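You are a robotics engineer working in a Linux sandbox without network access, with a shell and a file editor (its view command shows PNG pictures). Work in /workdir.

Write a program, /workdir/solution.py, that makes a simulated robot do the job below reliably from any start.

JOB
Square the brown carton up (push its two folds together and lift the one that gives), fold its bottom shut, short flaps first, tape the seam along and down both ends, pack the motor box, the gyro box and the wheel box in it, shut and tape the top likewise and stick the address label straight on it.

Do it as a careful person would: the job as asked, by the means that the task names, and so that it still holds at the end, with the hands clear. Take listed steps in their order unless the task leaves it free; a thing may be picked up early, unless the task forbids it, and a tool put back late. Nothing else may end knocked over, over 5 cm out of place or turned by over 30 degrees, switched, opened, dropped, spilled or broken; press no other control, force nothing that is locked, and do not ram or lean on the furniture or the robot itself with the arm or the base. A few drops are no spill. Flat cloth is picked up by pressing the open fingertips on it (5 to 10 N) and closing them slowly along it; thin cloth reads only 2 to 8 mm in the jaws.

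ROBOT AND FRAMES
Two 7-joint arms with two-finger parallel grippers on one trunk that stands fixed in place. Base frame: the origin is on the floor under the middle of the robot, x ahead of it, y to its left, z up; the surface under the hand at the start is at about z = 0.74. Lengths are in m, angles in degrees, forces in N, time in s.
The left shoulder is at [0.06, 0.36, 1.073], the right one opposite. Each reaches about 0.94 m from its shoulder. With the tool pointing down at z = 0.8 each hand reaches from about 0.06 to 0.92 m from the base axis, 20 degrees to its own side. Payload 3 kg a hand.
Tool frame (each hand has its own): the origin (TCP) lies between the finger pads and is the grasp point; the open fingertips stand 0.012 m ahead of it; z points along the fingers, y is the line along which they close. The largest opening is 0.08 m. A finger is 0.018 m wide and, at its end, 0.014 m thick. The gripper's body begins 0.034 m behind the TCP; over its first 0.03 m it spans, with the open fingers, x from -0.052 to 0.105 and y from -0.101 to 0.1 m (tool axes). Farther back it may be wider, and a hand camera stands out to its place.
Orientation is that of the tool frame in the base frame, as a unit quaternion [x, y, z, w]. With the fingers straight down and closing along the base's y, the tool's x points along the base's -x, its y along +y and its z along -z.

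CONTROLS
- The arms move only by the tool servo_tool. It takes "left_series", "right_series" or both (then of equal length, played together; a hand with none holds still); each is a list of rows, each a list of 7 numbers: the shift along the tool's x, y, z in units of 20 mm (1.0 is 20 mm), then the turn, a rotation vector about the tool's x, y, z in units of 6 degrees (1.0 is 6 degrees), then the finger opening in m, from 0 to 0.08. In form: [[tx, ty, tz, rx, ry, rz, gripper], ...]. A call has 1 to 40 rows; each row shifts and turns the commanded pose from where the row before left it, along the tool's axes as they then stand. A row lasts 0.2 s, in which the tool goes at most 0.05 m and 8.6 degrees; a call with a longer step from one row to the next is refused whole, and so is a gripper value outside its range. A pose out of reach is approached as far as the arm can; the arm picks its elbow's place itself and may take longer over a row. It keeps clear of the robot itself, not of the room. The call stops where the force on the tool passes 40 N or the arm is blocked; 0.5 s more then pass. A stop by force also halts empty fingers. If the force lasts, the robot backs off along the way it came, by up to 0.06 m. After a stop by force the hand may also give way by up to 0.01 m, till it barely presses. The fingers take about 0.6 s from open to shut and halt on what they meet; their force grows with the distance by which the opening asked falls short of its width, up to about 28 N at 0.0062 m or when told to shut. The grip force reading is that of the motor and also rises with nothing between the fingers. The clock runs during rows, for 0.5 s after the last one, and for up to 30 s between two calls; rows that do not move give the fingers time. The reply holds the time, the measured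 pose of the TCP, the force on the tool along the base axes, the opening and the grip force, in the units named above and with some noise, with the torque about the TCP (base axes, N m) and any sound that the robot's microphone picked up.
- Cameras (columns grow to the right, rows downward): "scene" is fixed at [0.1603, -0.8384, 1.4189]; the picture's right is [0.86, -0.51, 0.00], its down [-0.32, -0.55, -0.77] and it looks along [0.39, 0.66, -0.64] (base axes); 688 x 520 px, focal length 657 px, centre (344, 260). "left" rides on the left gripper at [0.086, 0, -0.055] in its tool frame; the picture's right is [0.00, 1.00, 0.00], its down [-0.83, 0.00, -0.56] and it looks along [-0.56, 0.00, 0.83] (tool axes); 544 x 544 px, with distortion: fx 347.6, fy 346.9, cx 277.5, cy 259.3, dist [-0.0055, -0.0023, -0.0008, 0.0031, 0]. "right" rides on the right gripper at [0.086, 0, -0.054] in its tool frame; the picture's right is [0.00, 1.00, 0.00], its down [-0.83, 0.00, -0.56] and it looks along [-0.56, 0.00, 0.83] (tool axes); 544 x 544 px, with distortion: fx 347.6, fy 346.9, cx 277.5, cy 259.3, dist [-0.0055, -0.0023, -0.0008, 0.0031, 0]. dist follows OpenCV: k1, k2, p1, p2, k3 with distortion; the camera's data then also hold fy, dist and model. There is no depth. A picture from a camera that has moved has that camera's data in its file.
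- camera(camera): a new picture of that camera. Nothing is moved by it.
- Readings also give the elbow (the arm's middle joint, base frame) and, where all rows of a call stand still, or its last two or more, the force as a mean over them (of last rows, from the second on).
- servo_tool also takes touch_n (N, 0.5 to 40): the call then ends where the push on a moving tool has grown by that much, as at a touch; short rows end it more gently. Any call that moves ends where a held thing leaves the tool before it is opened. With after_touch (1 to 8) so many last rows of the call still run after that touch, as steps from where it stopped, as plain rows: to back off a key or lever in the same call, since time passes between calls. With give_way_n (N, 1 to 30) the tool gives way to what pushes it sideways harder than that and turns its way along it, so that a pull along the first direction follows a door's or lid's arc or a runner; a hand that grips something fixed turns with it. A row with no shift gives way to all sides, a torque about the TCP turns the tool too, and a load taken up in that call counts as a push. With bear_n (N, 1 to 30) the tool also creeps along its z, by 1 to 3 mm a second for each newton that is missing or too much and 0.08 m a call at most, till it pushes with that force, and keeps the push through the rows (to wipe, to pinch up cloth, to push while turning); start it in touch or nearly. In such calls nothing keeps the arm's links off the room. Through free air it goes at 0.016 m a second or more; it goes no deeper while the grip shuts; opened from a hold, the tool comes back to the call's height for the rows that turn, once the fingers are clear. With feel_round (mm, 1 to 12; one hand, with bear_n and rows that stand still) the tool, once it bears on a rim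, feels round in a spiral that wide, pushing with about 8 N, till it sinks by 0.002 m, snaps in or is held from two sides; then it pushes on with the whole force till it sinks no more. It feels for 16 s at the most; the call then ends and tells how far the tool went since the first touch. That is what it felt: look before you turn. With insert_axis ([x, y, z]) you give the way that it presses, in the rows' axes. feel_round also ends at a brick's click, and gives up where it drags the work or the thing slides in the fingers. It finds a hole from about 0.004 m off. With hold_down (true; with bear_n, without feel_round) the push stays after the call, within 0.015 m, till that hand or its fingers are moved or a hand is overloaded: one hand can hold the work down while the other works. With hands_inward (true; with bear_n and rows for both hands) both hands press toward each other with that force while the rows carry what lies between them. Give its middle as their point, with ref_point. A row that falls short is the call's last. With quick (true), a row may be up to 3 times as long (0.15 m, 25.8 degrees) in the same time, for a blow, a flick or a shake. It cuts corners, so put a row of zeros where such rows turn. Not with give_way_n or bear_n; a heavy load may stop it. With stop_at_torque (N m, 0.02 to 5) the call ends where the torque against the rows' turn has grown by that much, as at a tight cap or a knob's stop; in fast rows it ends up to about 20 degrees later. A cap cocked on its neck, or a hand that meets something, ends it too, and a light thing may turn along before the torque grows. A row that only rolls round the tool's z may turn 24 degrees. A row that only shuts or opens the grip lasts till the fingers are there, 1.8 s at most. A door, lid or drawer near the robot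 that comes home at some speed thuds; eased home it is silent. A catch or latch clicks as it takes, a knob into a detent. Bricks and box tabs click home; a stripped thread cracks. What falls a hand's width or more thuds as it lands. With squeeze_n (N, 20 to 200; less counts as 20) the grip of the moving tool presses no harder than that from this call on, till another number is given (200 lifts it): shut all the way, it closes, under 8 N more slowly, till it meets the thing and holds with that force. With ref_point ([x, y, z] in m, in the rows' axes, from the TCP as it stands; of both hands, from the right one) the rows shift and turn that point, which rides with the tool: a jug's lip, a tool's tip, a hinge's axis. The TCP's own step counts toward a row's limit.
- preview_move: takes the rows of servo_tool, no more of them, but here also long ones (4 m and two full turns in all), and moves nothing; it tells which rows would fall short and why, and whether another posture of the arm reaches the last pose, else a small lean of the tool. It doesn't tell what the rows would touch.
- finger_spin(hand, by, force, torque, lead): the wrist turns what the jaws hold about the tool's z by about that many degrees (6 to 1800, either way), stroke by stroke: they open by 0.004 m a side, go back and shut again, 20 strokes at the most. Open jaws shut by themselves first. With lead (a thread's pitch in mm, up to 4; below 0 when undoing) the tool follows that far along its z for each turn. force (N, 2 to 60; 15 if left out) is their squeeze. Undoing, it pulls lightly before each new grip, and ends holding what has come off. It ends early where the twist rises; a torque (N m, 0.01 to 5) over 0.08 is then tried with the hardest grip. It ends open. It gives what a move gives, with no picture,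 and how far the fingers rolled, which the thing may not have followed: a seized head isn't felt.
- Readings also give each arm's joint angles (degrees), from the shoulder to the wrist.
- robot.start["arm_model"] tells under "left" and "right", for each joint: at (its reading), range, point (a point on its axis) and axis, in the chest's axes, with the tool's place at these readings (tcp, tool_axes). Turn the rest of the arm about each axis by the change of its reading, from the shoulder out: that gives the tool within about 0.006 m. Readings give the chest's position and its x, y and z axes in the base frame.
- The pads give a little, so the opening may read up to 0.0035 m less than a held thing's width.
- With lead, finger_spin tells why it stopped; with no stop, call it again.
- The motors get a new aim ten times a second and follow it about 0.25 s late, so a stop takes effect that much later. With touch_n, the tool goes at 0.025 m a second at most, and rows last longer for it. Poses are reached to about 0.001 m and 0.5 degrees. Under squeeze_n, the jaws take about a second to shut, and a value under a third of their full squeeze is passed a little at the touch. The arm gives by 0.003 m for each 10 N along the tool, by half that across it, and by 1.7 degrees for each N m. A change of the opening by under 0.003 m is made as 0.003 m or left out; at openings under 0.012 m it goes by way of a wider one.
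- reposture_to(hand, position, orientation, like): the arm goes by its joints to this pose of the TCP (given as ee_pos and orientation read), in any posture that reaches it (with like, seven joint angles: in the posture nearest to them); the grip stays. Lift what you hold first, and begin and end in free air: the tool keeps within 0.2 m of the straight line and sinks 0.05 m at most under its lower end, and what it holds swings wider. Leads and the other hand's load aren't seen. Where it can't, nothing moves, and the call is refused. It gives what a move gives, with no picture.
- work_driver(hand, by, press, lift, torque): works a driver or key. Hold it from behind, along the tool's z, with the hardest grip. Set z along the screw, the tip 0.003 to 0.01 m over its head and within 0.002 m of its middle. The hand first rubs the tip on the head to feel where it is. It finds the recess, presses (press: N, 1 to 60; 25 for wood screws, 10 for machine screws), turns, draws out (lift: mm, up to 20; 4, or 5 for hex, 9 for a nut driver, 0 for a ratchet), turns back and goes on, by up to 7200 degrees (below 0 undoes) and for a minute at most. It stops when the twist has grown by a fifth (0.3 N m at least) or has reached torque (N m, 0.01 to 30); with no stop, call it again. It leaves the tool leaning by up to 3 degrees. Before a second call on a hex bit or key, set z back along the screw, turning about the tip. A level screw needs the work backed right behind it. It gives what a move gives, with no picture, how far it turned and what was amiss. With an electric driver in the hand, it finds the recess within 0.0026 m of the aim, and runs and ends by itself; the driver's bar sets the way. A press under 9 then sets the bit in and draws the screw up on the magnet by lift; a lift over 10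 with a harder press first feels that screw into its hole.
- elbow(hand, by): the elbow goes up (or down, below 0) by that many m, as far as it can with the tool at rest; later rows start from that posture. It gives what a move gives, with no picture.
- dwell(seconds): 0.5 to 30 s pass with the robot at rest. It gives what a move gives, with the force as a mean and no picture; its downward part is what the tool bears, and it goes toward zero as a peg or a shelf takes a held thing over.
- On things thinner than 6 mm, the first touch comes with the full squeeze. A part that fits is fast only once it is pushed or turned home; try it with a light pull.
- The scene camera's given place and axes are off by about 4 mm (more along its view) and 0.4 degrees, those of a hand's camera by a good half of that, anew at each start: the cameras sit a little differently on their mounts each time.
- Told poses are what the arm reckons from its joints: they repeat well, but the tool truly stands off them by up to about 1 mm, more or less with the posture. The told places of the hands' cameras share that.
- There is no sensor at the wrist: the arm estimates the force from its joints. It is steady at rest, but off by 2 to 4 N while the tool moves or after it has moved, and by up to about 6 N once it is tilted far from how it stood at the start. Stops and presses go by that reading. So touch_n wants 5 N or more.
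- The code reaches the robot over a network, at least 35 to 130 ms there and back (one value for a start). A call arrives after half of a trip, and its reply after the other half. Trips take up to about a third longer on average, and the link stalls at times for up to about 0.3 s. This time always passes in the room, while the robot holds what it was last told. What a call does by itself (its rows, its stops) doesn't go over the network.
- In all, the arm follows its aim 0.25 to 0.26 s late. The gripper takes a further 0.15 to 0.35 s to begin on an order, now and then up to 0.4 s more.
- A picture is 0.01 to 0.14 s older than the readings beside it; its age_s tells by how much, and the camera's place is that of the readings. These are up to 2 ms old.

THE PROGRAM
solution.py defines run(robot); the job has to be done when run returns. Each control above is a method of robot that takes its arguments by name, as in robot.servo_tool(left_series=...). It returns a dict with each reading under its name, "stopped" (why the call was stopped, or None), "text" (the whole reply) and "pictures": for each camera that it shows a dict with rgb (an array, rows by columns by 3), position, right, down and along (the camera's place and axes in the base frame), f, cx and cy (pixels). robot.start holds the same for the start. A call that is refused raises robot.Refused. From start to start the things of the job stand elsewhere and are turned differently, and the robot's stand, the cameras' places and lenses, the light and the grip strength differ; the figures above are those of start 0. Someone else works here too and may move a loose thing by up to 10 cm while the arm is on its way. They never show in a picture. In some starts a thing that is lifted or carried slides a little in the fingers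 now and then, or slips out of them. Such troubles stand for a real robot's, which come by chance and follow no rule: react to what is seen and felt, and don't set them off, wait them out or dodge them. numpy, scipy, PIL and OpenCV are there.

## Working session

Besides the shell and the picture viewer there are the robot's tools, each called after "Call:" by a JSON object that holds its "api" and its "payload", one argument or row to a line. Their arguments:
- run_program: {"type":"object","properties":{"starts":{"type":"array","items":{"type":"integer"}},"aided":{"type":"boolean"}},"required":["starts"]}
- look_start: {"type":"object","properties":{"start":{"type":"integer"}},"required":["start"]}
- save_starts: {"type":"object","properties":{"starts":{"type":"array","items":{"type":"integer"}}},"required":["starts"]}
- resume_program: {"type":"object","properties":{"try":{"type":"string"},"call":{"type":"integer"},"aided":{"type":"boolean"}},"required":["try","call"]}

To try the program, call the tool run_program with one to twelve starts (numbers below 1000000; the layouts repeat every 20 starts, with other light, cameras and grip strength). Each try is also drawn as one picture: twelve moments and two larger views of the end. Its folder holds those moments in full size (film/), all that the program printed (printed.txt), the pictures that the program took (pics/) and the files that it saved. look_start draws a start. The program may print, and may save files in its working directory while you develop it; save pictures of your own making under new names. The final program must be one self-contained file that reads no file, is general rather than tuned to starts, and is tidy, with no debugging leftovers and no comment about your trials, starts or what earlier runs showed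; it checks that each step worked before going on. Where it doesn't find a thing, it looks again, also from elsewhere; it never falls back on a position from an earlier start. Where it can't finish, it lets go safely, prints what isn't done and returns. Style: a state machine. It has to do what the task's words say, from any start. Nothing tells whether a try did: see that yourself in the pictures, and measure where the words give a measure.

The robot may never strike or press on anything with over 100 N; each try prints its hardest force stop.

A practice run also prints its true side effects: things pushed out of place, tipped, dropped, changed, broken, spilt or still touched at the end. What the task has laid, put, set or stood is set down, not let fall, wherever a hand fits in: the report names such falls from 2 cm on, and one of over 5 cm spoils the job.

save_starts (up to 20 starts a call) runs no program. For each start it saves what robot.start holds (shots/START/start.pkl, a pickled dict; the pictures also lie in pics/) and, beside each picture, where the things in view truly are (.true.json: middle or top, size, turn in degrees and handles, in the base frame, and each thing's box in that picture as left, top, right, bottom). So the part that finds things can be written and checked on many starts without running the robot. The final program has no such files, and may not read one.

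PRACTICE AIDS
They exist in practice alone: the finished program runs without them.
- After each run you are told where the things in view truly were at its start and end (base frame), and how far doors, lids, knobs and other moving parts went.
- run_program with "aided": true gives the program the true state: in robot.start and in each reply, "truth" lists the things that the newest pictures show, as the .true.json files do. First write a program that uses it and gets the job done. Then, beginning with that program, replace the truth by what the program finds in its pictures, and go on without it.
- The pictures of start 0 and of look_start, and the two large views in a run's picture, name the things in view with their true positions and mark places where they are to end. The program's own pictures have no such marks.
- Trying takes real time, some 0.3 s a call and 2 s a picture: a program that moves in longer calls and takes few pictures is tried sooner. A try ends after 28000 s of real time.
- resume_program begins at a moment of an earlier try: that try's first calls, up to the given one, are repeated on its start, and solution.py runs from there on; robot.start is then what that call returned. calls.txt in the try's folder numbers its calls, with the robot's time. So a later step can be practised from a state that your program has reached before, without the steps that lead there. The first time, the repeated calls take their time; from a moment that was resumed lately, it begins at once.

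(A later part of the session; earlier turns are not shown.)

```bash
cd /workdir; head -c 18000 src/f_job.py
```

```text
# ---------------------------------------------------------------- the job

def station(x, z, lean, lever=0.0):
    return vec(x, z, lean, lever)


class Roller:
    """Leads the tape gun's roller over the carton and learns from its touch where it truly is.

    A station tells where the roller is, how the gun leans, and by what angle the hand is turned on beyond that.
    That levers the handle in the jaws, which is the only way to press hard enough on an end wall.
    """

    def __init__(self, arms, carton, grip, start):
        self.arms, self.carton, self.grip, self.station = arms, carton, grip, station(*start)
        self.skew = np.clip(handy_yaw(carton.p) - carton.yaw, 0, 12)
        self.slid = 0.0  # how much farther the gun sticks out of the hand than it should
        self.gap = arms.gap(RIGHT)
        self.lever = np.interp(arms.reading[RIGHT + "_finger_force"], (20, 29), (17, 6))

    def go(self, *stops):
        stops = [station(*stop) for stop in stops]
        way = [self.carton @ gun_at(x, z, lean, self.skew) @ self.grip.shifted(-self.slid * X) @ twist(Z, lever)
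               for x, z, lean, lever in close_stations(self.station, *stops)]
        self.station = stops[-1]
        self.arms.persist({RIGHT: way + way[-1:]}, tries=2)

    def give(self):
        """How far the roller stays behind its aim, in the carton's axes."""
        roller = self.grip.inverse()(ROLLER)
        return (self.arms.pose(RIGHT)(roller) - self.arms.aim[RIGHT](roller)) @ self.carton.R

    def bear(self, give):
        """Presses the roller on the lid till the arm and the jaws together give by that much."""
        for _ in range(7):
            levered = (self.arms.gap(RIGHT) - self.gap) / FINGER_WIDTH
            excess = self.give()[2] + levered * abs((gun_at(*self.station[:3]) @ self.grip).p[0] - self.station[0]) - give
            if abs(excess) < 0.001:
                return
            self.slid += np.clip(excess, -0.0055, 0.012) / cos(self.station[2])
            self.go(self.station + station(-0.0015, 0, 0))
        raise Trouble("the roller did not find the lid")

    def roll_on_wall(self, x, start, stop, lean):
        """Rolls from start to stop on an end wall, ever harder till the tape is heard to unwind."""
        for _ in range(3):
            self.go((x, start, lean, np.sign(x) * (self.lever - 4)))
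            self.arms.heard = ""
            self.go((x, stop, lean, np.sign(x) * self.lever))
            if "rip" in self.arms.heard:
                return
            self.lever += 4
        raise Trouble("the tape did not stick")

    def climb(self, goal):
        """Leads the roller over the far edge to that x: upward while it is held back, else onward."""
        for _ in range(14):
            if self.give()[0] > 0.003:
                self.slid += 0.003
                self.go(self.station)
            elif self.station[0] > goal:
                self.go(self.station - station(0.004, 0, 0))
            else:
                return
        raise Trouble("the roller did not get over the edge")

    def cut(self):
        """Tips the gun forward till its blade is heard to part the tape."""
        x, z, lean, lever = self.station
        self.arms.heard = ""
        for by in range(8, 29, 4):
            self.go((x, z - 0.0004 * (by + 2), lean + by, lever - by / 8))
            if "snap" in self.arms.heard:
                return
        raise Trouble("the tape was not cut")

    def leave(self):
        """Takes the gun off the carton, up and to the right."""
        x, z, lean, _ = self.station
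        clear = x + math.copysign(0.022, x) * (z < LID)
        self.go((clear, z, lean), (clear, LID + 0.05, 0.6 * lean), (np.clip(x, -LENGTH, LENGTH), LID + 0.08, 0))
        self.arms.shift([RIGHT], vec(-x, -0.15, 0))


STEPS = ("square the carton up", "fold the bottom shut", "tape the bottom", *(f"pack the {name}" for name in BOXES),
         "fold the top shut", "tape the top", "stick the label on")
MOST_TROUBLES = 5  # in one state at one stage of the job


class Job:
    """The state machine. A state looks, checks the step before it, does its own and returns the next state.

    After trouble the job goes on with self.fallback, which is the same state unless that has named another.
    """

    def __init__(self, robot):
        self.arms = Arms(robot)
        self.mount_errors = dict.fromkeys(HANDS, ORIGIN)
        self.whites = dict.fromkeys(HANDS)
        self.room = self.flat = self.tube = self.shear = self.carton = self.flaps = self.bench = self.fallback = None
        self.floor = 0.0  # how much higher the left hand has found the table
        self.end = "bottom"
        self.stacks = {-1: 0.0, 1: 0.0}  # of boxes at the carton's near and far ends
        self.done = set()
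        self.visits, self.troubles = Counter(), Counter()
        self.visit = 0

    def run(self):
        state = self.survey
        while state:
            state = self.step(state)
        self.let_go()
        undone = [step for step in STEPS if step not in self.done]
        if self.room and self.room.gun_away:
            undone.append("put the tape gun back")
        print("Not done: " + ", ".join(undone) + "." if undone else "The job is done.")

    def step(self, state):
        stage = state.__name__, self.end, sum(step.startswith("pack") for step in self.done)
        self.visits[stage] += 1
        self.visit, self.fallback = self.visits[stage], state
        try:
            return state()
        except Trouble as trouble:
            print(f"{state.__name__}: {trouble}")
            self.troubles[stage] += 1
            return self.fallback if self.troubles[stage] < MOST_TROUBLES else None

    def let_go(self):
        """Sets down what a hand still holds and takes the hands away."""
        with suppress(Trouble):
            self.arms.set_down(HANDS)
        with suppress(Trouble):
            self.arms.park()

    # -- looking

    def picture(self, hand):
        arms = self.arms
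        arms.dwell(0.5)
        view = View(arms.robot.camera(camera=hand)["pictures"][hand], arms.pose(hand), arms.gap(hand), self.whites[hand])
        self.whites[hand] = view.white
        return view.correct(self.mount_errors[hand])

    def look(self, viewpoints):
        self.arms.set_down(viewpoints)
        self.arms.travel({hand: within_reach(hand, pose) for hand, pose in viewpoints.items()}, opening=0.08)
        return [self.picture(hand) for hand in viewpoints]

    def overview(self):
        """Views of the whole table, by the hands in turn, and from elsewhere at each visit."""
        aside = (0, 0.05, -0.05)[(self.visit - 1) % 3]
        return [view for x, elevation in ((0.45, 84), (0.66, 78))
                for view in self.look({hand: viewpoint(vec(x, y + aside, TABLE), 180, elevation, 0.5)
                                       for hand, y in ((LEFT, 0.06), (RIGHT, -0.34))})]

    def search(self, name, shapes, ys):
        """The key of the shape in which a thing has come to rest beside the carton, and its pose."""
        room = self.room

        def of_table(views):
            self.arms.park()
            return [view.without_floor(room.front, room.left) for view in views]

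        def likeliest(views, xs, ys):
            carton = map(self.carton, carton_shape(self.carton.p[2] - TABLE, 0, self.flaps.values()))
            for part in [*carton, *(block.outline() for block in room.box_blocks(name))]:
                for view in views:
                    view.hide(part)
            return find_likeliest(views, shapes, xs, ys)

        views = of_table(self.overview())
        self.carton, self.flaps = find_carton(views, self.carton, self.flaps)
        x, y, _ = likeliest(views, (room.front, room.leaflet.p[0] + 0.05), ys)[1].p
        views = [view for attempt in range(3) for view in self.look({LEFT if y > -0.15 else RIGHT: above((x, y), attempt)})]
        return likeliest(of_table(views), (x - 0.1, x + 0.1), (y - 0.1, y + 0.1))

    def seek(self, viewpoints, finder):
        """What the finder sees from the first of a few viewpoints that shows it."""
        for attempt in range(2):
            with suppress(Unseen):
                return finder(self.look(viewpoints(attempt)))
        return finder(self.look(viewpoints(2)))

    def see(self, hand, shape, last_seen):
        return self.seek(lambda attempt: {hand: above(last_seen(shape.mark), attempt)},
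                         lambda views: find_near(views, shape, last_seen))

    def see_flat(self):
        self.flat = self.seek(lambda attempt: {RIGHT: above(self.flat.p + 0.03 * X, attempt)}, find_flat)
        return self.flat

    def see_tube(self):
        guess = self.tube
        self.tube, self.shear = self.seek(lambda attempt: around(guess, attempt), lambda views: find_tube(views, guess))
        return self.tube

    def see_carton(self):
        for _ in range(2):
            guess = self.carton
            self.carton, self.flaps = self.seek(lambda attempt: around(guess, attempt),
                                                lambda views: find_carton(views, guess, self.flaps))
            if apart(guess, self.carton) < 0.04:
                break
        return self.carton

    def check(self, condition, trouble, fallback):
        if not condition:
            self.fallback = fallback
            raise Trouble(trouble)

    # -- moving

    def work(self, frame, beats, **options):
        return self.arms.move(at(frame, beats), **options)

    def reach(self, frame, beat, **options):
        self.arms.travel({hand: frame @ pose for hand, pose in beat.items()}, **options)

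    def carry(self, frames, beat, **options):
        """Moves a frame through those poses while the hands keep their places in it."""
        self.arms.move({hand: [frame @ pose for frame in frames] for hand, pose in beat.items()}, **options)

    def check_clamp(self):
        expect(self.arms.squeeze() > 0.002, "the carton is not between the hands", Lost)

    def slide(self, hand, way, touch):
        """From just above, presses the fingertips on a thing and draws it along; touch is the hand's pose in its frame."""
        self.carry([way[0].shifted(0.003 * Z)], {hand: touch}, step=0.012)
        self.carry([way[0].shifted(-0.004 * Z)], {hand: touch}, step=0.003)
        self.arms.persist({hand: [frame.shifted(-0.004 * Z) @ touch for frame in between(way)]}, step=0.009)
        self.arms.shift([hand], 0.04 * Z, step=0.015)

    def shift_box(self, name, way, touch, opening):
        self.arms.travel({LEFT: (way[0] @ touch).shifted(0.05 * Z)}, opening=opening)
        find_again([self.picture(LEFT)], self.room.box_shape(name), self.room.boxes[name])
        self.slide(LEFT, way, touch)
        self.room.boxes[name] = self.see(LEFT, self.room.box_shape(name), way[-1])

    # -- states: making ready

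    def survey(self):
        views = self.overview()
        for hand, own in zip(HANDS, (views[0::2], views[1::2])):
            error = find_mount_error(own)
            self.mount_errors[hand] = self.mount_errors[hand] + error
            for view in own:
                view.correct(error)
        front, left = find_table(views)
        self.flat = find_flat(views)
        self.room = Room(front, left, find_leaflet(views, front), find(views, GUN, WORK_X, (-0.7, -0.2)),
                         find(views, FEEDER, WORK_X, (-0.25, 0.35)),
                         {name: find(views, box_shape(name, size), WORK_X, (-0.3, 0.35)) for name, size in BOXES.items()})
        self.arms.park()
        return self.make_room

    def make_room(self):
        self.fallback = self.survey
        shift = self.visit <= 6 and self.room.box_in_the_way(self.flat)
        if not shift:
            self.arms.park([LEFT])
            return self.place_flat
        self.shift_box(*shift)
        return self.make_room

    def place_flat(self):
        self.fallback = self.survey
        flat = self.see_flat()
        way = [level(flat), *self.room.place_to_square(flat).way]
        if apart(flat, way[-1]) < 0.004 and flat.angle_to(way[-1]) < 2 or self.visit > 6:
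            return self.square_up
        touch = Pose(vec(0, 0, TABLE + 0.023), turned(Z, -way[0].blend(way[-1], 0.5).yaw) @ DOWN)
        self.arms.travel({RIGHT: (way[0] @ touch).shifted(0.05 * Z)}, opening=0.08)
        find_again([self.picture(RIGHT)], FLAT, flat, 0.025)
        last = way[-1].p - way[-2].p
        beyond = place(*(way[-1].p + last * 0.003 / max(np.linalg.norm(last), 0.003)),
                       way[-1].yaw + np.clip(wrap(way[-1].yaw - way[0].yaw), -3, 3))
        self.slide(RIGHT, way + [beyond], touch)
        self.flat = way[-1].shifted(TABLE * Z)
        return self.place_flat

    # -- states: squaring the carton and standing it up

    def square_up(self):
        flat = self.flat
        self.fallback = self.survey
        self.reach(flat.shifted(0.05 * Z), beside_both_folds(), opening=0.04)
        find_again([self.picture(hand) for hand in HANDS], FLAT, flat)
        self.work(flat.shifted(0.008 * Z), [beside_both_folds()], step=0.02)
        self.work(flat, [beside_both_folds()], step=0.003)
        self.work(flat, [{LEFT: backstop(-0.007)}], step=0.0015, touch_n=6)
        self.floor = (flat.inverse() @ self.arms.aim[LEFT]).p[2] - backstop().p[2] + 0.0003
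        return self.open_up(flat, FLAT_ANGLE)

    def square_again(self):
        """Takes the folds up again at the angle at which the walls have stayed."""
        angle, self.fallback = 90 - self.shear, self.place_tube
        flat = level(self.tube) @ place(WIDTH * (1 - cos(angle)) - riding(angle)[0], 0, TABLE)
        self.arms.park()
        self.reach(flat.shifted(0.14 * Z), beside_both_folds(angle), opening=0.04)
        self.work(flat, [beside_both_folds(angle)], step=0.012)
        self.work(flat, [beside_both_folds(angle, 0.006)], step=0.004)
        return self.open_up(flat, angle)

    def open_up(self, flat, start):
        """Pushes the folds together, lifts the right one and leans the tube past square, since it springs back."""
        arms = self.arms
        self.tube, self.fallback = flat @ TUBE_ON_FLAT, self.place_tube
        try:
            self.work(flat, [at_both_folds(start, self.floor)], step=0.004)
            for first, last, step in ((FLAT_ANGLE, 48, 2), (48, 58, 1), (58, 68, 1), (68, 98, 2)):
                if last > start:
                    arms.persist(at(flat, [at_both_folds(angle, self.floor) for angle in span(max(first, start), last, step)]), tries=4)
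            self.work(flat, backing_off(self.floor + 0.014), step=0.03)
            self.work(flat, [{LEFT: on_top_wall(99, rise)[LEFT]} for rise in (0.02, 0.001)], step=0.006)
            self.work(flat, [on_top_wall(angle) for angle in span(99, OVERBEND, 2)])
            arms.dwell(10)
            self.work(flat, [on_top_wall(angle, 0.008 * ramp(angle, 125, 95)) for angle in span(OVERBEND, 95, 4)])
        finally:
            arms.move({hand: [arms.aim[hand].shifted(flat.R @ vec(-0.035 * SIDE[hand], 0, 0.025))] for hand in HANDS}, step=0.006)
        return self.place_tube

    def place_tube(self):
        self.fallback = self.turn_to_bench if self.carton else self.survey
        tube = self.see_tube()
        self.check(self.shear < 11, "the carton is not square", self.square_again)
        self.done.add("square the carton up")
        self.fallback = self.place_tube
        goal = self.room.place_to_tip(tube).way[0].shifted(ON_SIDE * Z)
        if apart(tube, goal) < 0.004 and tube.angle_to(goal) < 2 or self.visit > 2:
            return self.stand_up
        self.arms.park()
        self.reach(tube, tube_hold(0.025, 0.06), opening=HOLD_OPENING)
        with self.arms.undone_on_trouble():
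            self.work(tube, [tube_hold(0.015)], step=0.02)
            self.work(tube, [tube_hold(-0.004)], step=0.004)
            self.check_clamp()
            self.carry(between([tube, tube.shifted(0.09 * Z), goal.shifted(0.09 * Z)]), tube_hold(-0.004))
            self.check_clamp()
            self.work(goal, [tube_hold(-0.004, 0.012)], step=0.012)
            self.work(goal, [tube_hold(-0.004)], step=0.004)
        self.tube = goal
        self.work(goal, [tube_hold(0.015)], step=0.006)
        self.work(goal, [tube_hold(0.025, 0.06)])
        return self.place_tube

    def stand_up(self):
        tube, goal = self.tube, self.room.place_to_stand().way[0].shifted(ON_FLAPS * Z)
        lifted, stood = tube.shifted(0.12 * Z), goal @ twist(X, -90)
        self.carton, self.flaps, self.fallback = goal @ twist(Z, 180), dict.fromkeys(FLAPS, 0), self.place_tube
        self.arms.park()
        self.reach(tube.shifted(0.1 * Z), tube_clamp(0.03), opening=CLAMP_OPENING)
        with self.arms.undone_on_trouble():
            self.work(tube, [tube_clamp(0.018)], step=0.025)
            self.work(tube, [tube_clamp(-0.004)], step=0.004)
            self.work(lifted, [tube_clamp(-0.004)], step=0.012)
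            self.check_clamp()
            self.carry([lifted.blend(goal.shifted(0.08 * Z), share) @ twist(X, -90 * share) for share in span(0, 1, 1 / 18)],
                       tube_clamp(-0.004))
            self.check_clamp()
            self.work(stood.shifted(0.015 * Z), [tube_clamp(-0.004)], step=0.015)
            self.work(stood, [tube_clamp(-0.004)], step=0.005)
        self.fallback = self.turn_to_bench
        self.work(stood, [tube_clamp(0.018)], step=0.006)
        self.work(stood.shifted(0.15 * Z), [tube_clamp(0.05)])
        self.arms.park()
        return self.turn_to_bench

    def turn_to_bench(self):
        arms, carton = self.arms, self.see_carton()
        bench = self.bench = self.bench or self.room.bench("bottom").way[0].shifted(ON_FLAPS * Z)
        if apart(carton, bench) < 0.012 and carton.angle_to(bench) < 5 or self.visit > 4:
            return self.fold_short_flaps
        arms.travel({LEFT: PARK[LEFT], RIGHT: carton @ flap_pinch(0.06)}, opening=0.04)
        with arms.undone_on_
```

```bash
cd /workdir; tail -c +18001 src/f_job.py
```

```text
trouble():
            self.work(carton, [{RIGHT: flap_pinch()}], step=0.02)
            arms.grip(RIGHT, 0)
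            self.carry([carton, *between([carton, bench])], {RIGHT: flap_pinch(0.012)})
            self.work(bench, [{RIGHT: flap_pinch()}], step=0.004)
        self.carton = bench
        arms.grip(RIGHT, 0.025)
        self.work(bench, [{RIGHT: flap_pinch(0.07)}])
        return self.turn_to_bench

    # -- states: shutting an end

    def folded(self, *flaps):
        return all(self.flaps[flap] > 25 for flap in flaps)

    def fold_short_flaps(self):
        arms = self.arms
        carton = self.see_carton() if self.end == "top" or self.visit > 1 else self.carton
        arc, way = [(0.005, 0.047), (0.021, 0.036)], [(0.03, 0.023), (0.03, -0.007)]
        if self.end == "bottom":
            way += [(0.026, -0.022), (0.02, -0.03), (0.014, -0.034)]
        arms.park()
        arms.reposture(RIGHT, within_reach(RIGHT, carton @ on_short_flaps(-0.018, 0.19)[RIGHT]), ELBOW_OUT)
        self.reach(carton, on_short_flaps(-0.018, 0.1), opening=SHORT_OPENING, height=0)
        with arms.undone_on_trouble():
            self.work(carton, [on_short_flaps(-0.018, 0.052)], step=0.02)
            self.work(carton, [on_short_flaps(*stop) for stop in arc + way], step=0.005)
        arms.dwell(6)
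        self.work(carton, [on_short_flaps(*stop) for stop in way[::-1]], step=0.008)
        self.work(carton, [on_short_flaps(0.03, 0.055), on_short_flaps(-0.01, 0.1)])
        arms.travel({LEFT: PARK[LEFT]}, height=0)
        self.flaps.update(far=60, near=60)
        return self.fold_long_flaps

    def fold_long_flaps(self):
        arms, carton = self.arms, self.see_carton()
        self.check(self.folded("far", "near"), "a short flap stayed up", self.fold_short_flaps)
        first = max(min(self.flaps["left"], self.flaps["right"], 0) - 14, -85)
        over, beside = on_long_flaps(first, 0.08, 0.018), on_long_flaps(first, 0, 0.018 * ramp(first, -40, -70))
        sweep = [on_long_flaps(angle) for angle in span(first - 1, 55, 5)]
        arms.park()
        if self.end == "bottom":
            self.reach(carton, over, opening=0.06)
            self.work(carton, [beside], step=0.02)
            self.work(carton, sweep)
        else:
            self.reach(carton, {LEFT: on_both_short_flaps(0.09), RIGHT: over[RIGHT]}, opening=0.08)
            self.work(carton, [{LEFT: on_both_short_flaps(-0.004), RIGHT: beside[RIGHT]}], step=0.008)
            self.work(carton, [{RIGHT: beat[RIGHT]} for beat in sweep])
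            self.work(carton, [{LEFT: pose} for pose in (on_both_short_flaps(0.08).shifted(0.07 * Y), over[LEFT], beside[LEFT])], step=0.015)
            self.work(carton, [{LEFT: beat[LEFT]} for beat in sweep])
        self.flaps.update(left=50, right=50)
        self.work(carton, [on_long_flaps(angle) for angle in span(55, 92, 5)])
        arms.dwell(4)
        self.work(carton, [on_long_flaps(angle) for angle in span(92, 30, 10)] + [on_long_flaps(25, 0.08)])
        return self.hold_shut

    # -- states: taping an end

    def hold_shut(self):
        """Holds the long flaps down with the left hand, and looks where that has left the carton."""
        self.flaps.update(left=50, right=50)
        arms, carton = self.arms, self.see_carton()
        self.check(self.folded("left", "right"), "a long flap stayed up", self.fold_long_flaps)
        arms.park()
        self.reach(carton, {LEFT: across_seam(0.08), RIGHT: across_far_end(0.08)}, opening=0.06)
        self.work(carton, [{RIGHT: across_far_end(-0.004)}], step=0.007)
        self.work(carton, [{LEFT: across_seam(-0.012)}], step=0.007)
        view, = self.look({RIGHT: from_the_right(carton)})
        for part in hand_parts(arms.gap(LEFT)):
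            view.hide(arms.pose(LEFT)(corners(*part)))
        seen, flaps = find_carton([view], carton, dict.fromkeys(FLAPS, 90))
        self.carton = seen if apart(carton, seen) > 0.009 or carton.angle_to(seen) > 4 else carton.blend(seen, 0.3)
        expect(min(flaps.values()) > 70, "the flaps are not held shut")
        self.done.add(f"fold the {self.end} shut")
        return self.take_gun

    def take_gun(self):
        arms, room = self.arms, self.room
        room.gun = self.see(RIGHT, GUN, room.gun)
        arms.travel({RIGHT: (room.gun @ GUN_GRIP).shifted(0.07 * Z)}, opening=GUN_OPENING)
        room.gun = find_again([self.picture(RIGHT)], GUN, room.gun)
        room.gun_away, self.fallback = True, self.put_gun_back
        with arms.undone_on_trouble():
            arms.move({RIGHT: [room.gun @ GUN_GRIP]}, step=0.01)
            arms.grip(RIGHT, 0, squeeze_n=FULL_SQUEEZE)
            expect(0.017 < arms.gap(RIGHT) < 0.027, "the tape gun was missed")
            arms.move({RIGHT: gun_raised(room.gun, GUN_GRIP)}, step=0.02)
        return self.tape

    def tape(self):
        arms, carton = self.arms, self.carton
        self.fallback = self.put_gun_back
        start = (LENGTH + BOARD + 0.03, LID + 0.06, 10)
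        arms.travel({RIGHT: (carton @ gun_at(0.08, LID + 0.07, 0) @ GUN_GRIP).shifted(-0.18 * carton.R[:, 1])}, height=1.1)
        arms.move({RIGHT: [carton @ gun_at(*start) @ GUN_GRIP]}, step=0.03)
        grip = find_gun_grip(self.picture(RIGHT))
        expect(grip.angle_to(GUN_GRIP) < 12, "the tape gun has tipped in the fingers")
        roller = Roller(arms, carton, grip, start)
        try:
            self.roll_tape_on(roller)
        finally:
            roller.leave()
        return self.put_gun_back

    def roll_tape_on(self, roller):
        """Up the far end, along the seam and down the near end, while the left hand holds the carton."""
        carton, end, top = self.carton, LENGTH + BOARD, LID
        roller.go((end + 0.028, top - TAIL, FAR_LEAN))
        roller.roll_on_wall(end + ROLLER_RADIUS, top - TAIL, top - 0.026, FAR_LEAN)
        roller.go((end + ROLLER_RADIUS, top - 0.003, 10, roller.lever + 2))
        roller.slid += CREEP * roller.lever
        roller.go((end + ROLLER_RADIUS, top, 12, 3), (end + 0.007, top + 0.013, 15))
        roller.climb(end - 0.009)
        roller.go((end - 0.013, top + 0.0065, 15))
        roller.bear(0.0042)
        roller.go((end - 0.075, top + 0.0065, 15))
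        self.work(carton, [{LEFT: across_seam(0.05)}], step=0.015)
        way = [across_seam(0.05).shifted(0.1 * Y), beside_seam(0.04).shifted(0.04 * Y), beside_seam(0.01)]
        self.work(carton, [{LEFT: pose} for pose in way], opening=0.08)
        self.work(carton, [{LEFT: beside_seam(-0.009)}], step=0.005)
        roller.go((-0.03, top + 0.007, -10), (-end + 0.025, top + 0.0055, -38), (-end + 0.012, top + 0.0055, -46))
        roller.bear(0.0046)
        roller.go((-end + 0.002, top + 0.0055, -50), (-end - 0.007, top + 0.009, -55), (-end - 0.017, top + 0.004, -55),
                  (-end - 0.015, top - 0.006, -55), (-end - 0.006, top - 0.01, -55, -1))
        roller.roll_on_wall(-end - 0.008, top - 0.018, top - TAIL + 0.004, -55)
        roller.cut()

    def put_gun_back(self):
        arms, gun = self.arms, self.room.gun
        if arms.holds(RIGHT):
            arms.travel({RIGHT: gun_raised(gun, GUN_GRIP)[-1]}, height=1.1)
            grip = find_gun_grip(self.picture(RIGHT)) if self.visit < 3 else GUN_GRIP
            arms.move({RIGHT: gun_raised(gun, grip.shifted(-0.008 * X))[::-1]}, step=0.012)
            arms.grip(RIGHT, GUN_OPENING)
            arms.shift([RIGHT], 0.08 * Z)
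        self.flaps, self.fallback = dict.fromkeys(FLAPS, 90), self.find_gun
        arms.park([LEFT])
        find_again(self.look({RIGHT: above(gun(ROLL))}), GUN, gun, 0.03)
        self.room.gun_away = False
        return self.check_tape

    def find_gun(self):
        """Looks for the gun that has slipped away, and brings it a step nearer to lying in its place."""
        room, shapes = self.room, {rest: fallen_gun_shape(rest) for rest in GUN_RESTS}
        rest, gun = self.search(GUN.name, shapes, (room.right - 0.15, 0))
        lies = gun @ GUN_RESTS[rest]
        if apart(lies, room.gun) < 0.03 and lies.angle_to(room.gun) < 12:
            room.gun, room.gun_away = lies, False
            return self.check_tape
        self.check(self.visit < 10, "the tape gun cannot be brought back", self.check_tape)
        shift = room.gun_hemmed_in(rest, gun, self.carton)
        if shift:
            self.drag_gun(*shift)
        else:
            self.check(rest in LYING, "the tape gun is out of reach", self.check_tape)
            self.lift_gun(gun @ at_handle_end(rest))
            self.lay_gun_down()
        return self.find_gun

    def drag_gun(self, way, touch, opening):
        arms = self.arms
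        self.reach(way[0].shifted(0.08 * Z), {RIGHT: touch}, opening=opening)
        self.work(way[0].shifted(0.025 * Z), [{RIGHT: touch}], step=0.01)
        self.work(way[0].shifted(-0.015 * Z), [{RIGHT: touch}], step=0.0015, touch_n=6)
        pressing = way[0].inverse() @ arms.aim[RIGHT].shifted(-0.002 * Z)
        self.carry(way[:1] + between(way), {RIGHT: pressing}, step=0.009, bear_n=10)
        arms.settle([RIGHT])

    def lift_gun(self, hand):
        """Lifts the gun by the end of its handle, so that it swings down between the fingers and hangs above the carton."""
        arms = self.arms
        arms.travel({RIGHT: hand.shifted(0.1 * Z)}, opening=GUN_OPENING)
        arms.move({RIGHT: [hand]}, step=0.01)
        arms.grip(RIGHT, 0, squeeze_n=LIGHT_SQUEEZE)
        expect(arms.holds(RIGHT), "the tape gun was missed")
        rises = 0.2, self.carton.p[2] + 0.4 - hand.p[2]
        arms.move({RIGHT: [within_reach(RIGHT, hand.shifted(rise * Z)) for rise in rises]}, step=0.015)

    def lay_gun_down(self):
        """Swings the hanging gun's nose forward, sets it on the table and lowers the handle into its place."""
        arms, home, shifts = self.arms, self.room.gun, laying_down()
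        ahead = -shifts[-1][0]
        arms.travel({RIGHT: within_reach(RIGHT, home @ over_handle_end(ahead, 0.31, 0))}, height=arms.aim[RIGHT].p[2])
        arms.move({RIGHT: [within_reach(RIGHT, home @ over_handle_end(ahead, 0.31, lean)) for lean in (30, 55, 30, 0)]}, turn=5)
        self.work(home, [{RIGHT: over_handle_end(ahead, 0.2, 0)}], touch_n=6)
        rise = arms.aim[RIGHT].p[2] - home.p[2]
        self.work(home, [{RIGHT: over_handle_end(ahead + x, rise + z, 0)} for x, _, z in shifts] + [{RIGHT: over_handle_end(0, 0.003, 12)}], step=0.01)
        arms.grip(RIGHT, GUN_OPENING)

    def check_tape(self):
        carton = self.see_carton()
        taped = any(is_taped(self.look(facing_ends(carton, attempt)), carton) for attempt in range(3))
        self.check(taped and min(self.flaps.values()) > 70, "the tape does not hold the seam from end to end", self.hold_shut)
        self.done.add(f"tape the {self.end}")
        return self.turn_over if self.end == "bottom" else self.take_label

    # -- states: packing

    def turn_over(self):
        arms = self.arms
        carton = self.see_carton() if self.visit > 1 else self.carton
        upright, goal = carton @ twist(Y, 180), self.room.bench("top").way[0].shifted(ON_BOTTOM * Z)
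        lifted, high = carton.shifted(0.1 * Z), place(0.53, -0.17, 0.985, 10)
        arms.park()
        arms.reposture(LEFT, upright.shifted(0.17 * Z) @ side_clamp(-25, 0.05)[LEFT], WRIST_ACROSS)
        self.reach(upright.shifted(0.07 * Z), side_clamp(-30, 0.04), opening=0.06, height=0)
        with arms.undone_on_trouble():
            self.work(upright, [side_clamp(-45, 0.02)], step=0.02)
            self.work(upright, [side_clamp(-45, -0.006)], step=0.004)
            self.carry([pose @ twist(Y, 180) for pose in (lifted, high)], side_clamp(-45, -0.006), step=0.015)
            self.check_clamp()
            self.work(high @ twist(Y, 180), [side_clamp(lean, -0.006) for lean in span(-45, -1, 5)])
            self.carry([high @ twist(Y, angle) for angle in span(-180, 0, 6)], side_clamp(-1, -0.006))
            self.work(high, [side_clamp(lean, -0.006) for lean in span(0, 30, 5)])
            self.check_clamp()
            self.carry([goal.shifted(rise * Z) for rise in (0.13, 0.02)], side_clamp(30, -0.006), step=0.015)
            self.work(goal, [side_clamp(30, -0.006)], step=0.004)
        self.carton, self.flaps, self.end, self.fallback = goal, dict.fromkeys(FLAPS, 0), "top", self.splay
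        self.work(goal, [side_clamp(30, 0.02)], step=0.006)
        self.work(goal.shifted(0.16 * Z), [side_clamp(30, 0.06)])
        arms.park()
        return self.splay

    def splay(self):
        """Bends the long top flaps outward, so that a hand fits between them."""
        arms, carton = self.arms, self.see_carton()
        arms.park()
        self.reach(carton, in_long_flaps(16, 0.05), opening=0.06)
        with arms.undone_on_trouble():
            self.work(carton, [in_long_flaps(16)], step=0.01)
            self.work(carton, [in_long_flaps(angle) for angle in span(16, -85, 6)])
        arms.dwell(5)
        self.flaps.update(left=-47, right=-47)
        self.work(carton, [in_long_flaps(angle) for angle in span(-85, -15, 10)] + [in_long_flaps(-15, 0.07)])
        return self.pack

    def pack(self):
        arms, room, carton = self.arms, self.room, self.see_carton()
        self.check(max(self.flaps["left"], self.flaps["right"]) < -25, "a long flap did not stay open", self.splay)
        name = next(iter(room.boxes))
        size, shape, self.fallback = room.sizes[name], room.box_shape(name), self.find_box
        end = min(self.stacks, key=lambda end: max(self.stacks[end] + size[2], STACK))
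        arms.park()
        room.boxes[name] = self.see(LEFT, shape, room.boxes[name])
        shift = self.visit <= 3 and room.box_hemmed_in(name, carton)
        if shift:
            self.shift_box(name, *shift)
        arms.travel({LEFT: room.grasp(name, carton)[0].shifted(0.06 * Z)}, opening=size[1] + GRASP_SLACK)
        room.boxes[name] = find_again([self.picture(LEFT)], shape, room.boxes[name])
        hand, clear = room.grasp(name, carton)
        body = (hand.inverse() @ room.boxes[name])(corners(-size / 2, size / 2))
        with arms.undone_on_trouble():
            arms.move({LEFT: [hand.shifted(0.03 * Z), hand]}, step=0.012)
            arms.grip(LEFT, 0, squeeze_n=BOX_SQUEEZE)
            expect(abs(arms.gap(LEFT) - size[1] + 0.002) < 0.005, f"the {name} was missed")
            if clear < SCANT / 2:
                carton, _ = find_carton(self.look({RIGHT: from_the_right(carton)}), carton, self.flaps)
                arms.park([RIGHT])
            arms.travel({LEFT: carton @ in_carton(end, 0.17)}, height=0.96)
            slipped = find_slip(self.picture(LEFT), name, body, [X, Z])(body)
            slid, sunk = (slipped - body)[:, 0].mean(), slipped[:, 2].max() - body[:, 2].max()
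            expect(abs(slid) < 0.016 and sunk < 0.02, f"the {name} has slid in the fingers")
            spot, top = carton @ place(end * np.clip(slid, -0.008, 0.008), 0, 0), FLOOR + self.stacks[end] + size[2]
            self.work(spot, [{LEFT: in_carton(end, max(0.06, top + 0.04))}], step=0.02)
            self.work(spot, [{LEFT: in_carton(end, max(top + max(sunk - 0.005, 0), 0.002))}], step=0.005, touch_n=15)
            expect(arms.aim[LEFT].p[2] - carton.p[2] < SHORT_HINGE + sunk, f"the {name} does not go in")
        arms.grip(LEFT, size[1] + 0.006)
        self.work(spot, [{LEFT: in_carton(end, 0.16)}], step=0.02)
        expect(self.picture(LEFT).shows(name, (carton @ in_carton(end, top + 0.004))(body)), f"the {name} is not in the carton")
        return self.packed(name, end, size[2])

    def packed(self, name, end, height):
        del self.room.boxes[name]
        self.stacks[end] += height
        self.done.add(f"pack the {name}")
        return self.pack if self.room.boxes else self.fold_short_flaps

    def find_box(self):
        """Looks for the box that is due; if it has slipped away, it may lie in the carton or on another of its faces."""
        room, carton = self.room, self.see_carton()
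        name = next(iter(room.boxes))
        self.arms.park([LEFT])
        with suppress(Unseen):
            return self.packed(name, find_in_carton(self.look({RIGHT: above(carton.p)}), name, carton), STACK)
        sizes = [vec(*np.delete(BOXES[name], up), BOXES[name][up]) for up in range(3)]
        shapes = {up: box_shape(name, size) for up, size in enumerate(sizes)}
        up, room.boxes[name] = self.search(name, shapes, (room.gun.p[1] + 0.1, room.left))
        room.sizes[name] = sizes[up]
        return self.pack

    # -- states: the label

    def take_label(self):
        arms, room = self.arms, self.room
        arms.park()
        room.feeder = self.see(LEFT, FEEDER, room.feeder)
        label = find_label([self.picture(LEFT)], room.feeder)
        farthest = [label @ on_label(x, z, 36) for x, z in ((-0.09, 0.2), (-0.08, 0.05), (-0.07, 0.01), (-0.025, 0.01), (-0.02, 0.1))]
        arms.begin(LEFT, farthest, POINTING_AHEAD[min(self.visit - 1, 2):])
        self.work(label, [{LEFT: on_label(-0.075, 0.05, 38)}], opening=0.06)
        close = find_label([self.picture(LEFT)], room.feeder)
        expect(apart(label, close) < 0.012, "the label has moved")
        label = label.blend(close, 0.5)
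        with arms.undone_on_trouble():
            self.work(label, [{LEFT: on_label(-0.065, 0.018, 38)}], step=0.015)
            self.work(label, [{LEFT: on_label(-0.031, 0.018, 38)}], step=0.006)
        arms.grip(LEFT, 0)
        self.work(label, [{LEFT: on_label(-0.028, 0.045, 38)}, {LEFT: on_label(-0.02, 0.09, 38)}], step=0.006)
        expect(not self.picture(LEFT).shows("white", label(LABEL / 2 + 0.015 * X)), "the label stayed on the feeder")
        return self.stick_label

    def stick_label(self):
        """Lays the label's free end on the lid."""
        spot = self.carton @ LABEL_ON_CARTON
        self.reach(spot, {LEFT: on_label(-0.011, 0.09, 42)}, height=1.0)
        way = ((-0.011, 0.063, 42), (-0.021, 0.05, 45), (-0.028, 0.035, 49), (-0.0314, 0.021, 52))
        self.work(spot, [{LEFT: on_label(*stop)} for stop in way], step=0.004)
        return self.release_label

    def release_label(self):
        """Holds the label's free end down with the right hand while the left lets go."""
        arms, spot = self.arms, self.carton @ LABEL_ON_CARTON
        arms.travel({RIGHT: spot @ label_press(0.06, 0.05, 35)}, opening=0.02, height=1.0)
        self.work(spot, [{RIGHT: label_press(0.03, 0.012, 35)}], step=0.01)
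        self.work(spot, [{RIGHT: label_press(0.03, -0.004, 35)}], step=0.004)
        arms.grip(LEFT, 0.008)
        self.fallback = self.press_label
        self.work(spot, [{LEFT: on_label(-0.045, 0.024, 52)}, {LEFT: on_label(-0.07, 0.03, 52)}], step=0.004)
        self.work(spot, [{LEFT: on_label(-0.085, 0.05, 52).shifted(0.05 * Y)}, {LEFT: on_label(-0.085, 0.1, 52).shifted(0.17 * Y)}], step=0.02)
        self.work(spot, [{RIGHT: label_press(0.03, 0.03, 35)}], step=0.01)
        return self.press_label

    def press_label(self):
        spot = self.carton @ LABEL_ON_CARTON
        self.arms.park([LEFT])
        self.reach(spot, {RIGHT: label_press(0.033, 0.03)}, opening=0.02, height=0)
        for x in (0.033, 0.011, -0.011, -0.033):
            self.work(spot, [{RIGHT: label_press(x, z)} for z in (0.012, -0.0035, -0.0035, 0.012)], step=0.004)
        self.arms.park()
        return self.check_label

    def check_label(self):
        spot = self.see_carton() @ LABEL_ON_CARTON
        self.arms.park([LEFT])
        self.fallback = self.take_label
        label = self.seek(lambda attempt: {RIGHT: above(spot.p, attempt)},
                          lambda views: fit_shape(views, STUCK_LABEL, [spot.p], spot.yaw + span(-90, 90, 6)))
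        self.check(abs(wrap(label.yaw - spot.yaw, 180)) < 8, "the label is crooked", None)
        self.done.add("stick the label on")
        return None


def run(robot):
    Job(robot).run()
```

```bash
cd /workdir; cat dev/harness.py dev/extra_std.py; cat dev/env.py; cat dev/sub.py; ls runs | tail -30; grep -n "find_gun\b\|find_gun " runs/115_start*/log.txt | head -40
```

```text
# ================= dev harness
import pickle, glob, builtins, sys, os, traceback, time as _time
np.set_printoptions(suppress=True,linewidth=200,precision=4)
_log=open('log.txt','w')
def print(*a,**k): builtins.print(*a,file=_log,flush=True)
class Spy:
    def __init__(s,r): s.r=r; s.start=r.start; s.n=0; s.state=''; s.T={}
    def __getattr__(s,k):
        f=getattr(s.r,k)
        if not callable(f) or k in('preview_move','Refused'): return f
        def g(*a,**kw):
            s.n+=1; r=f(*a,**kw); s.reply=r
            if k=='camera':
                T={t['name'].replace('brown carton','C').strip():t for t in r.get('truth',[]) if 'centre' in t}
                pic=r['pictures'][kw['camera']]
                if getattr(s,'keep',True):
                    os.makedirs('data',exist_ok=True)
                    c=kw['camera']; A=s.job.arms; s.T.update(T); s.last=T
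                    pickle.dump(dict(T=T,state=s.state,cam=c,hand=tuple(A.pose(c)) if c in HANDS else None,gap=A.gap(c) if c in HANDS else 0,err=s.job.mount_errors.get(c),white=s.job.whites.get(c),carton=tuple(s.job.carton or ()),pic={k:v for k,v in pic.items() if k!='rgb'},png=cv2.imencode('.png',pic['rgb'])[1]),open('data/%03d_%s_%s.pkl'%(s.n,s.state,kw['camera']),'wb'))
            else:
                extra=[l for l in r['text'].split('\n') if ('out of reach' in l or 'itself' in l)]
                if r['stopped'] and 'changed by' not in r['stopped']: print('   STOP',s.n,r['stopped'][:300])
                snd=[r[k] for k in r if 'heard' in k and r[k] and (VERB or str(r[k]).replace('rip','').strip(', '))]
                if snd and getattr(s,'sounds',True): print('   SOUND',s.n,snd)
                if extra: print('   NOTE',s.n,str(extra)[:300])
            return r
        return g
def tline(T):
    s=''
    for n,t in sorted(T.items()):
        if n.startswith('C ') and 'now' in t and abs(t['now'])>1.6 and n not in('C back wall',) and not(n=='C right wall' and 'C left wall' in T): s+=' %s=%g'%(''.join(w[0] for w in n.split()[1:]),t['now'])
    if 'C' in T: s+=' | C %s yaw %s tilt %s'%(T['C']['centre'],T['C']['yaw'],T['C']['tilt'])
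    return s
def peek(job,*cams,tag=''):
    L=job.arms.reading; f=lambda v,n:' '.join('%.*f'%(n,x) for x in v); T={}
    job.robot.keep=False
    for c in (cams or ('left','right')):
        if c: T.update({t['name'].replace('brown carton','C').strip():t for t in job.robot.camera(camera=c).get('truth',[]) if 'centre' in t})
    job.robot.keep=True
    print('  %d t=%.0f %s'%(job.robot.n,L['time_s'],tag),*['%s[%s] F[%s] g%.1f j4=%.0f|'%(h[0],f(L[h+'_ee_pos'],3),f(L[h+'_ft_force'],0),1000*L[h+'_finger_gap'],L[h+'_joint angles'][3]) for h in HANDS],*[L[k] for k in L if 'heard' in k],tline(T))
    return T
def joints(job):
    L=job.arms.reading
    for h in HANDS: print('     ',h[0],np.round(L[h+'_joint angles']).astype(int),'elbow',np.round(L[h+'_elbow'],2))
def plain(o):
    if isinstance(o,Pose): return ('__pose__',o.p,o.R)
    if isinstance(o,Counter): return o
    if isinstance(o,dict): return {k:plain(v) for k,v in o.items()}
    if type(o) in(list,tuple): return type(o)(plain(v) for v in o)
    if type(o).__name__ in('Room',): return ('__obj__',type(o).__name__,plain(o.__dict__))
    return o
def unplain(o):
    if type(o) is tuple and len(o)==3 and isinstance(o[0],str):
        if o[0]=='__pose__': return Pose(o[1],o[2])
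        if o[0]=='__obj__': x=object.__new__(globals()[o[1]]); x.__dict__.update(unplain(o[2])); return x
    if isinstance(o,Counter): return o
    if isinstance(o,dict): return {k:unplain(v) for k,v in o.items()}
    if type(o) in(list,tuple): return type(o)(unplain(v) for v in o)
    return o
def mark(job,name):
    L=job.arms.reading
    job.arms.dwell(0.5); L=job.arms.reading
    pickle.dump(dict(t=L['time_s'],p=np.r_[L['left_ee_pos'],L['right_ee_pos']],state=name,n=job.robot.n,
        job=plain({k:v for k,v in job.__dict__.items() if k not in('robot','arms') and not callable(v) or isinstance(v,Pose)}),arms=plain(dict(aim=job.arms.aim,opening=job.arms.opening))),open('ck_%03d_%s.pkl'%(job.robot.n,name),'wb'))
    print('==',name,'call',job.robot.n,'t=%.0f'%L['time_s']); job.robot.state=name
def resume(job):
    st=job.robot.start
    if st['time_s']==0: return None
    key=np.r_[st['left_ee_pos'],st['right_ee_pos']]
    for f in sorted(glob.glob('/workdir/runs/*/ck_*_*.pkl'),reverse=True):
        c=pickle.load(open(f,'rb'))
        if 'job' in c and abs(c['t']-st['time_s'])<0.35 and np.abs(c['p']-key).max()<0.0015:
            job.__dict__.update(unplain(c['job'])); job.arms.__dict__.update(unplain(c['arms'])); job.robot.n=c['n']; print('resumed',f); job.robot.state=c['state']
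            if job.room: job.room.__dict__.setdefault('sizes',dict(BOXES)); job.room.__dict__.setdefault('gun_away',c['state'] in('tape','put_gun_back'))
            if 'stacks' not in c['job']: job.stacks[-1]=sum(BOXES[n][2] for n in('motor box','gyro box') if 'pack the '+n in job.done)
            return getattr(job,c['state'])
    raise RuntimeError('no checkpoint')
_take=Job.tape
def tape(self):
    print('      r [grip force]',self.arms.reading['right_finger_force']); return _take(self)
Job.tape=tape
import sys,glob,os; sys.path.insert(0,'/workdir/dev')
exec(''.join(open('/workdir/src/'+f).read() for f in ('a_base.py','b_arms.py','c_moves.py','d_eyes.py','e_room.py')))
from data import load,sheet
from lay import truth
exec(open('/workdir/dev/scene.py').read())
np.set_printoptions(suppress=True,precision=3,linewidth=200)
def files(s,pat='survey'): return sorted(glob.glob('/workdir/runs/04[678]_start%d/data/*%s*.pkl'%(20+s,pat)))
def view(d):
    if isinstance(d,str): d=load(d)
    p=d['pic']; H=Pose(*d['hand']) if 'hand' in d else Pose(vec(*p['position']),np.column_stack([p[a] for a in('right','down','along')]))@CAMERA.inverse()
    v=View(p,H,d.get('gap',0.08),d.get('white')); v.rgb=p['rgb']; v.T=d['T']; v.cam=d['cam']; return v
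def views(s,pat='survey'):
    E={h:find_mount_error([view(f) for f in files(s)+files(s,'near') if f.endswith(h+'.pkl')]) for h in HANDS}
    return [v.correct(E[v.cam]) for v in [view(f) for f in files(s,pat) if 'scene' not in f]]
exec(open('/workdir/dev/ctruth.py').read())
def overlay(v,parts):
    im=v.rgb.astype(np.uint8).copy()
    for p in parts: cv2.polylines(im,[cv2.convexHull(v.pixels(p).astype(np.int32))],True,(0,255,0),1)
    return im
def rviews(run,n):
    """views of the pictures with call numbers n"""
    out=[]
    for k in n:
        f,=glob.glob('/workdir/runs/%s/data/%03d_*.pkl'%(run,k)); d=load(f); v=view(d)
        if d.get('err') is not None: v.correct(d['err'])
        v.carton=Pose(*d['carton']) if d.get('carton') else None; out.append(v)
    return out
import pickle
def unplain(o):
    if type(o) is tuple and len(o)==3 and isinstance(o[0],str):
        if o[0]=='__pose__': return Pose(o[1],o[2])
        if o[0]=='__obj__': x=object.__new__(globals()[o[1]]); x.__dict__.update(unplain(o[2])); return x
    if isinstance(o,dict): return {k:unplain(v) for k,v in o.items()}
    if type(o) in(list,tuple): return type(o)(unplain(v) for v in o)
    return o
def ck(run,n): return unplain(pickle.load(open(glob.glob('/workdir/runs/%s/ck_%03d_*.pkl'%(run,n))[0],'rb'))['job'])
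def sub(f,a,b):
    f='/workdir/src/'+f; s=open(f).read(); assert s.count(a)==1,(f,s.count(a),a); open(f,'w').write(s.replace(a,b))
def cut(f,a,b,new):
    f='/workdir/src/'+f; s=open(f).read(); assert s.count(a)==1,(f,s.count(a),a); i=s.index(a); j=s.index(b,i+1) if b else len(s); open(f,'w').write(s[:i]+new+s[j:])
114_start100
115_start102
115_start103
115_start104
115_start105
115_start106
115_start107
115_start108
115_start109
115_start110
115_start111
116_start111
117_start110
118_start110
119_start105
119_start107
119_start110
119_start111
120_start107
121_start111
122_start107
123_start107
124_start107
125_start111
126_start107
127_start110
128_start104
129_start104
130_start89
131_start103
runs/115_start102/log.txt:48:== find_gun call 179 t=366
runs/115_start102/log.txt:62:== find_gun call 206 t=410
runs/115_start102/log.txt:76:== find_gun call 237 t=475
runs/115_start107/log.txt:45:== find_gun call 167 t=337
runs/115_start107/log.txt:59:== find_gun call 194 t=380
runs/115_start107/log.txt:74:find_gun: a thing has slipped out of the fingers
runs/115_start107/log.txt:78:== find_gun call 224 t=422
runs/115_start107/log.txt:92:== find_gun call 255 t=492
runs/115_start109/log.txt:119:== find_gun call 471 t=948
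runs/115_start109/log.txt:126:find_gun: the tape gun was not found
runs/115_start109/log.txt:130:== find_gun call 487 t=968
runs/115_start109/log.txt:137:find_gun: the tape gun was not found
runs/115_start109/log.txt:141:== find_gun call 502 t=983
runs/115_start109/log.txt:148:find_gun: the tape gun was not found
runs/115_start109/log.txt:152:== find_gun call 517 t=998
runs/115_start109/log.txt:159:find_gun: the tape gun was not found
runs/115_start109/log.txt:163:== find_gun call 532 t=1014
runs/115_start109/log.txt:170:find_gun: the tape gun was not found
```

```bash
cd /workdir; grep -n "check_tape" runs/115_start103/log.txt | head; python3 dev/brief.py 115_start103 200 | grep -v "^ *[0-9]* t=" | head -60; cat dev/brief.py
```

```text
53:== check_tape call 243 t=492
114:== check_tape call 513 t=1029
#### 115_start103
 [survey call 1 t=1]
   11 motor box at 0.347 -0.014 8 err  -1.9  -0.1   3.2 q0.67
 [place_flat call 26 t=37]
   32 carton at 0.384 -0.261 -106 err   0.6  -3.6   5.4 q0.90
 [place_flat call 37 t=58]
   43 carton at 0.439 -0.257 -80 err  10.5  -4.9   4.2 q0.91
 [place_flat call 48 t=77]
   54 carton at 0.445 -0.253 -64 err  10.2  -2.9   4.9 q0.91
 [place_flat call 59 t=94]
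   65 carton at 0.452 -0.241 -48 err   7.5  -2.1   4.2 q0.91
 [place_tube call 97 t=172]
   NOTE 98 ['left hand out of reach, approached as far as the arm can: row 2 (row 2: the arm would meet the other arm; short by 0.025 m and 0.0 degrees)']
 [check_tape call 243 t=492]
   253 taped False
   258 taped False
 [pack call 317 t=639]
   STOP 330 stopped in row 6 (left hand): the force on the tool passed its limit at 40 N (the readings are from after the stop); the commanded pose is now the measured one
pack: a move was stopped in row 6 (left hand): the force on the tool passed its limit at 40 N
 [find_box call 335 t=663]
   344 fit_shape: the gyro box was not found q0.84
   FOUND 2 [0.3    0.1171 0.753 ] 142 true [0.302, 0.118, 0.753] -39.0 0
 [check_label call 561 t=1133]
end 571 1151.6 not done: []
import sys,glob,re
for d in sorted(glob.glob('/workdir/runs/%s*'%sys.argv[1])):
    print('####',d.split('/')[-1]); state=''
    try: L=open(d+'/log.txt').read().split('\n')
    except OSError: continue
    for l in L:
        if l.startswith('=='): state=l[3:]; continue
        m=re.search(r'err +(\S+) +(\S+) +(\S+)',l)
        if m:
            if max(abs(float(m[1])),abs(float(m[2])))<6 and abs(float(m[3]))<3: continue
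        elif re.match(r' +\d+ (tape gun|carton|tube|label|\w+ box).* at ',l) or 'taped True' in l or re.match(r' +[lr] \[',l) or not l: continue
        if re.search(r"SOUND.*\['(rip, )*snap(, rip)*'\]",l): continue
        m=re.search(r'roller skew (\S+) slid (\S+) gap (\S+)',l)
        if m and abs(float(m[2])-3)<6 and float(m[3])<24: continue
        m=re.search(r'in hand \w+ box \[ *(\S+) +\S+ +(\S+) *\] (\S+)',l)
        if m and abs(float(m[1]))<4.5 and float(m[3])<5: continue
        m=re.search(r'in hand red .*\] (\S+)',l)
        if m and float(m[1])<2.6: continue
        if state: print(' ['+state+']'); state=''
        print(l[:int(sys.argv[2]) if len(sys.argv)>2 else 170])
```

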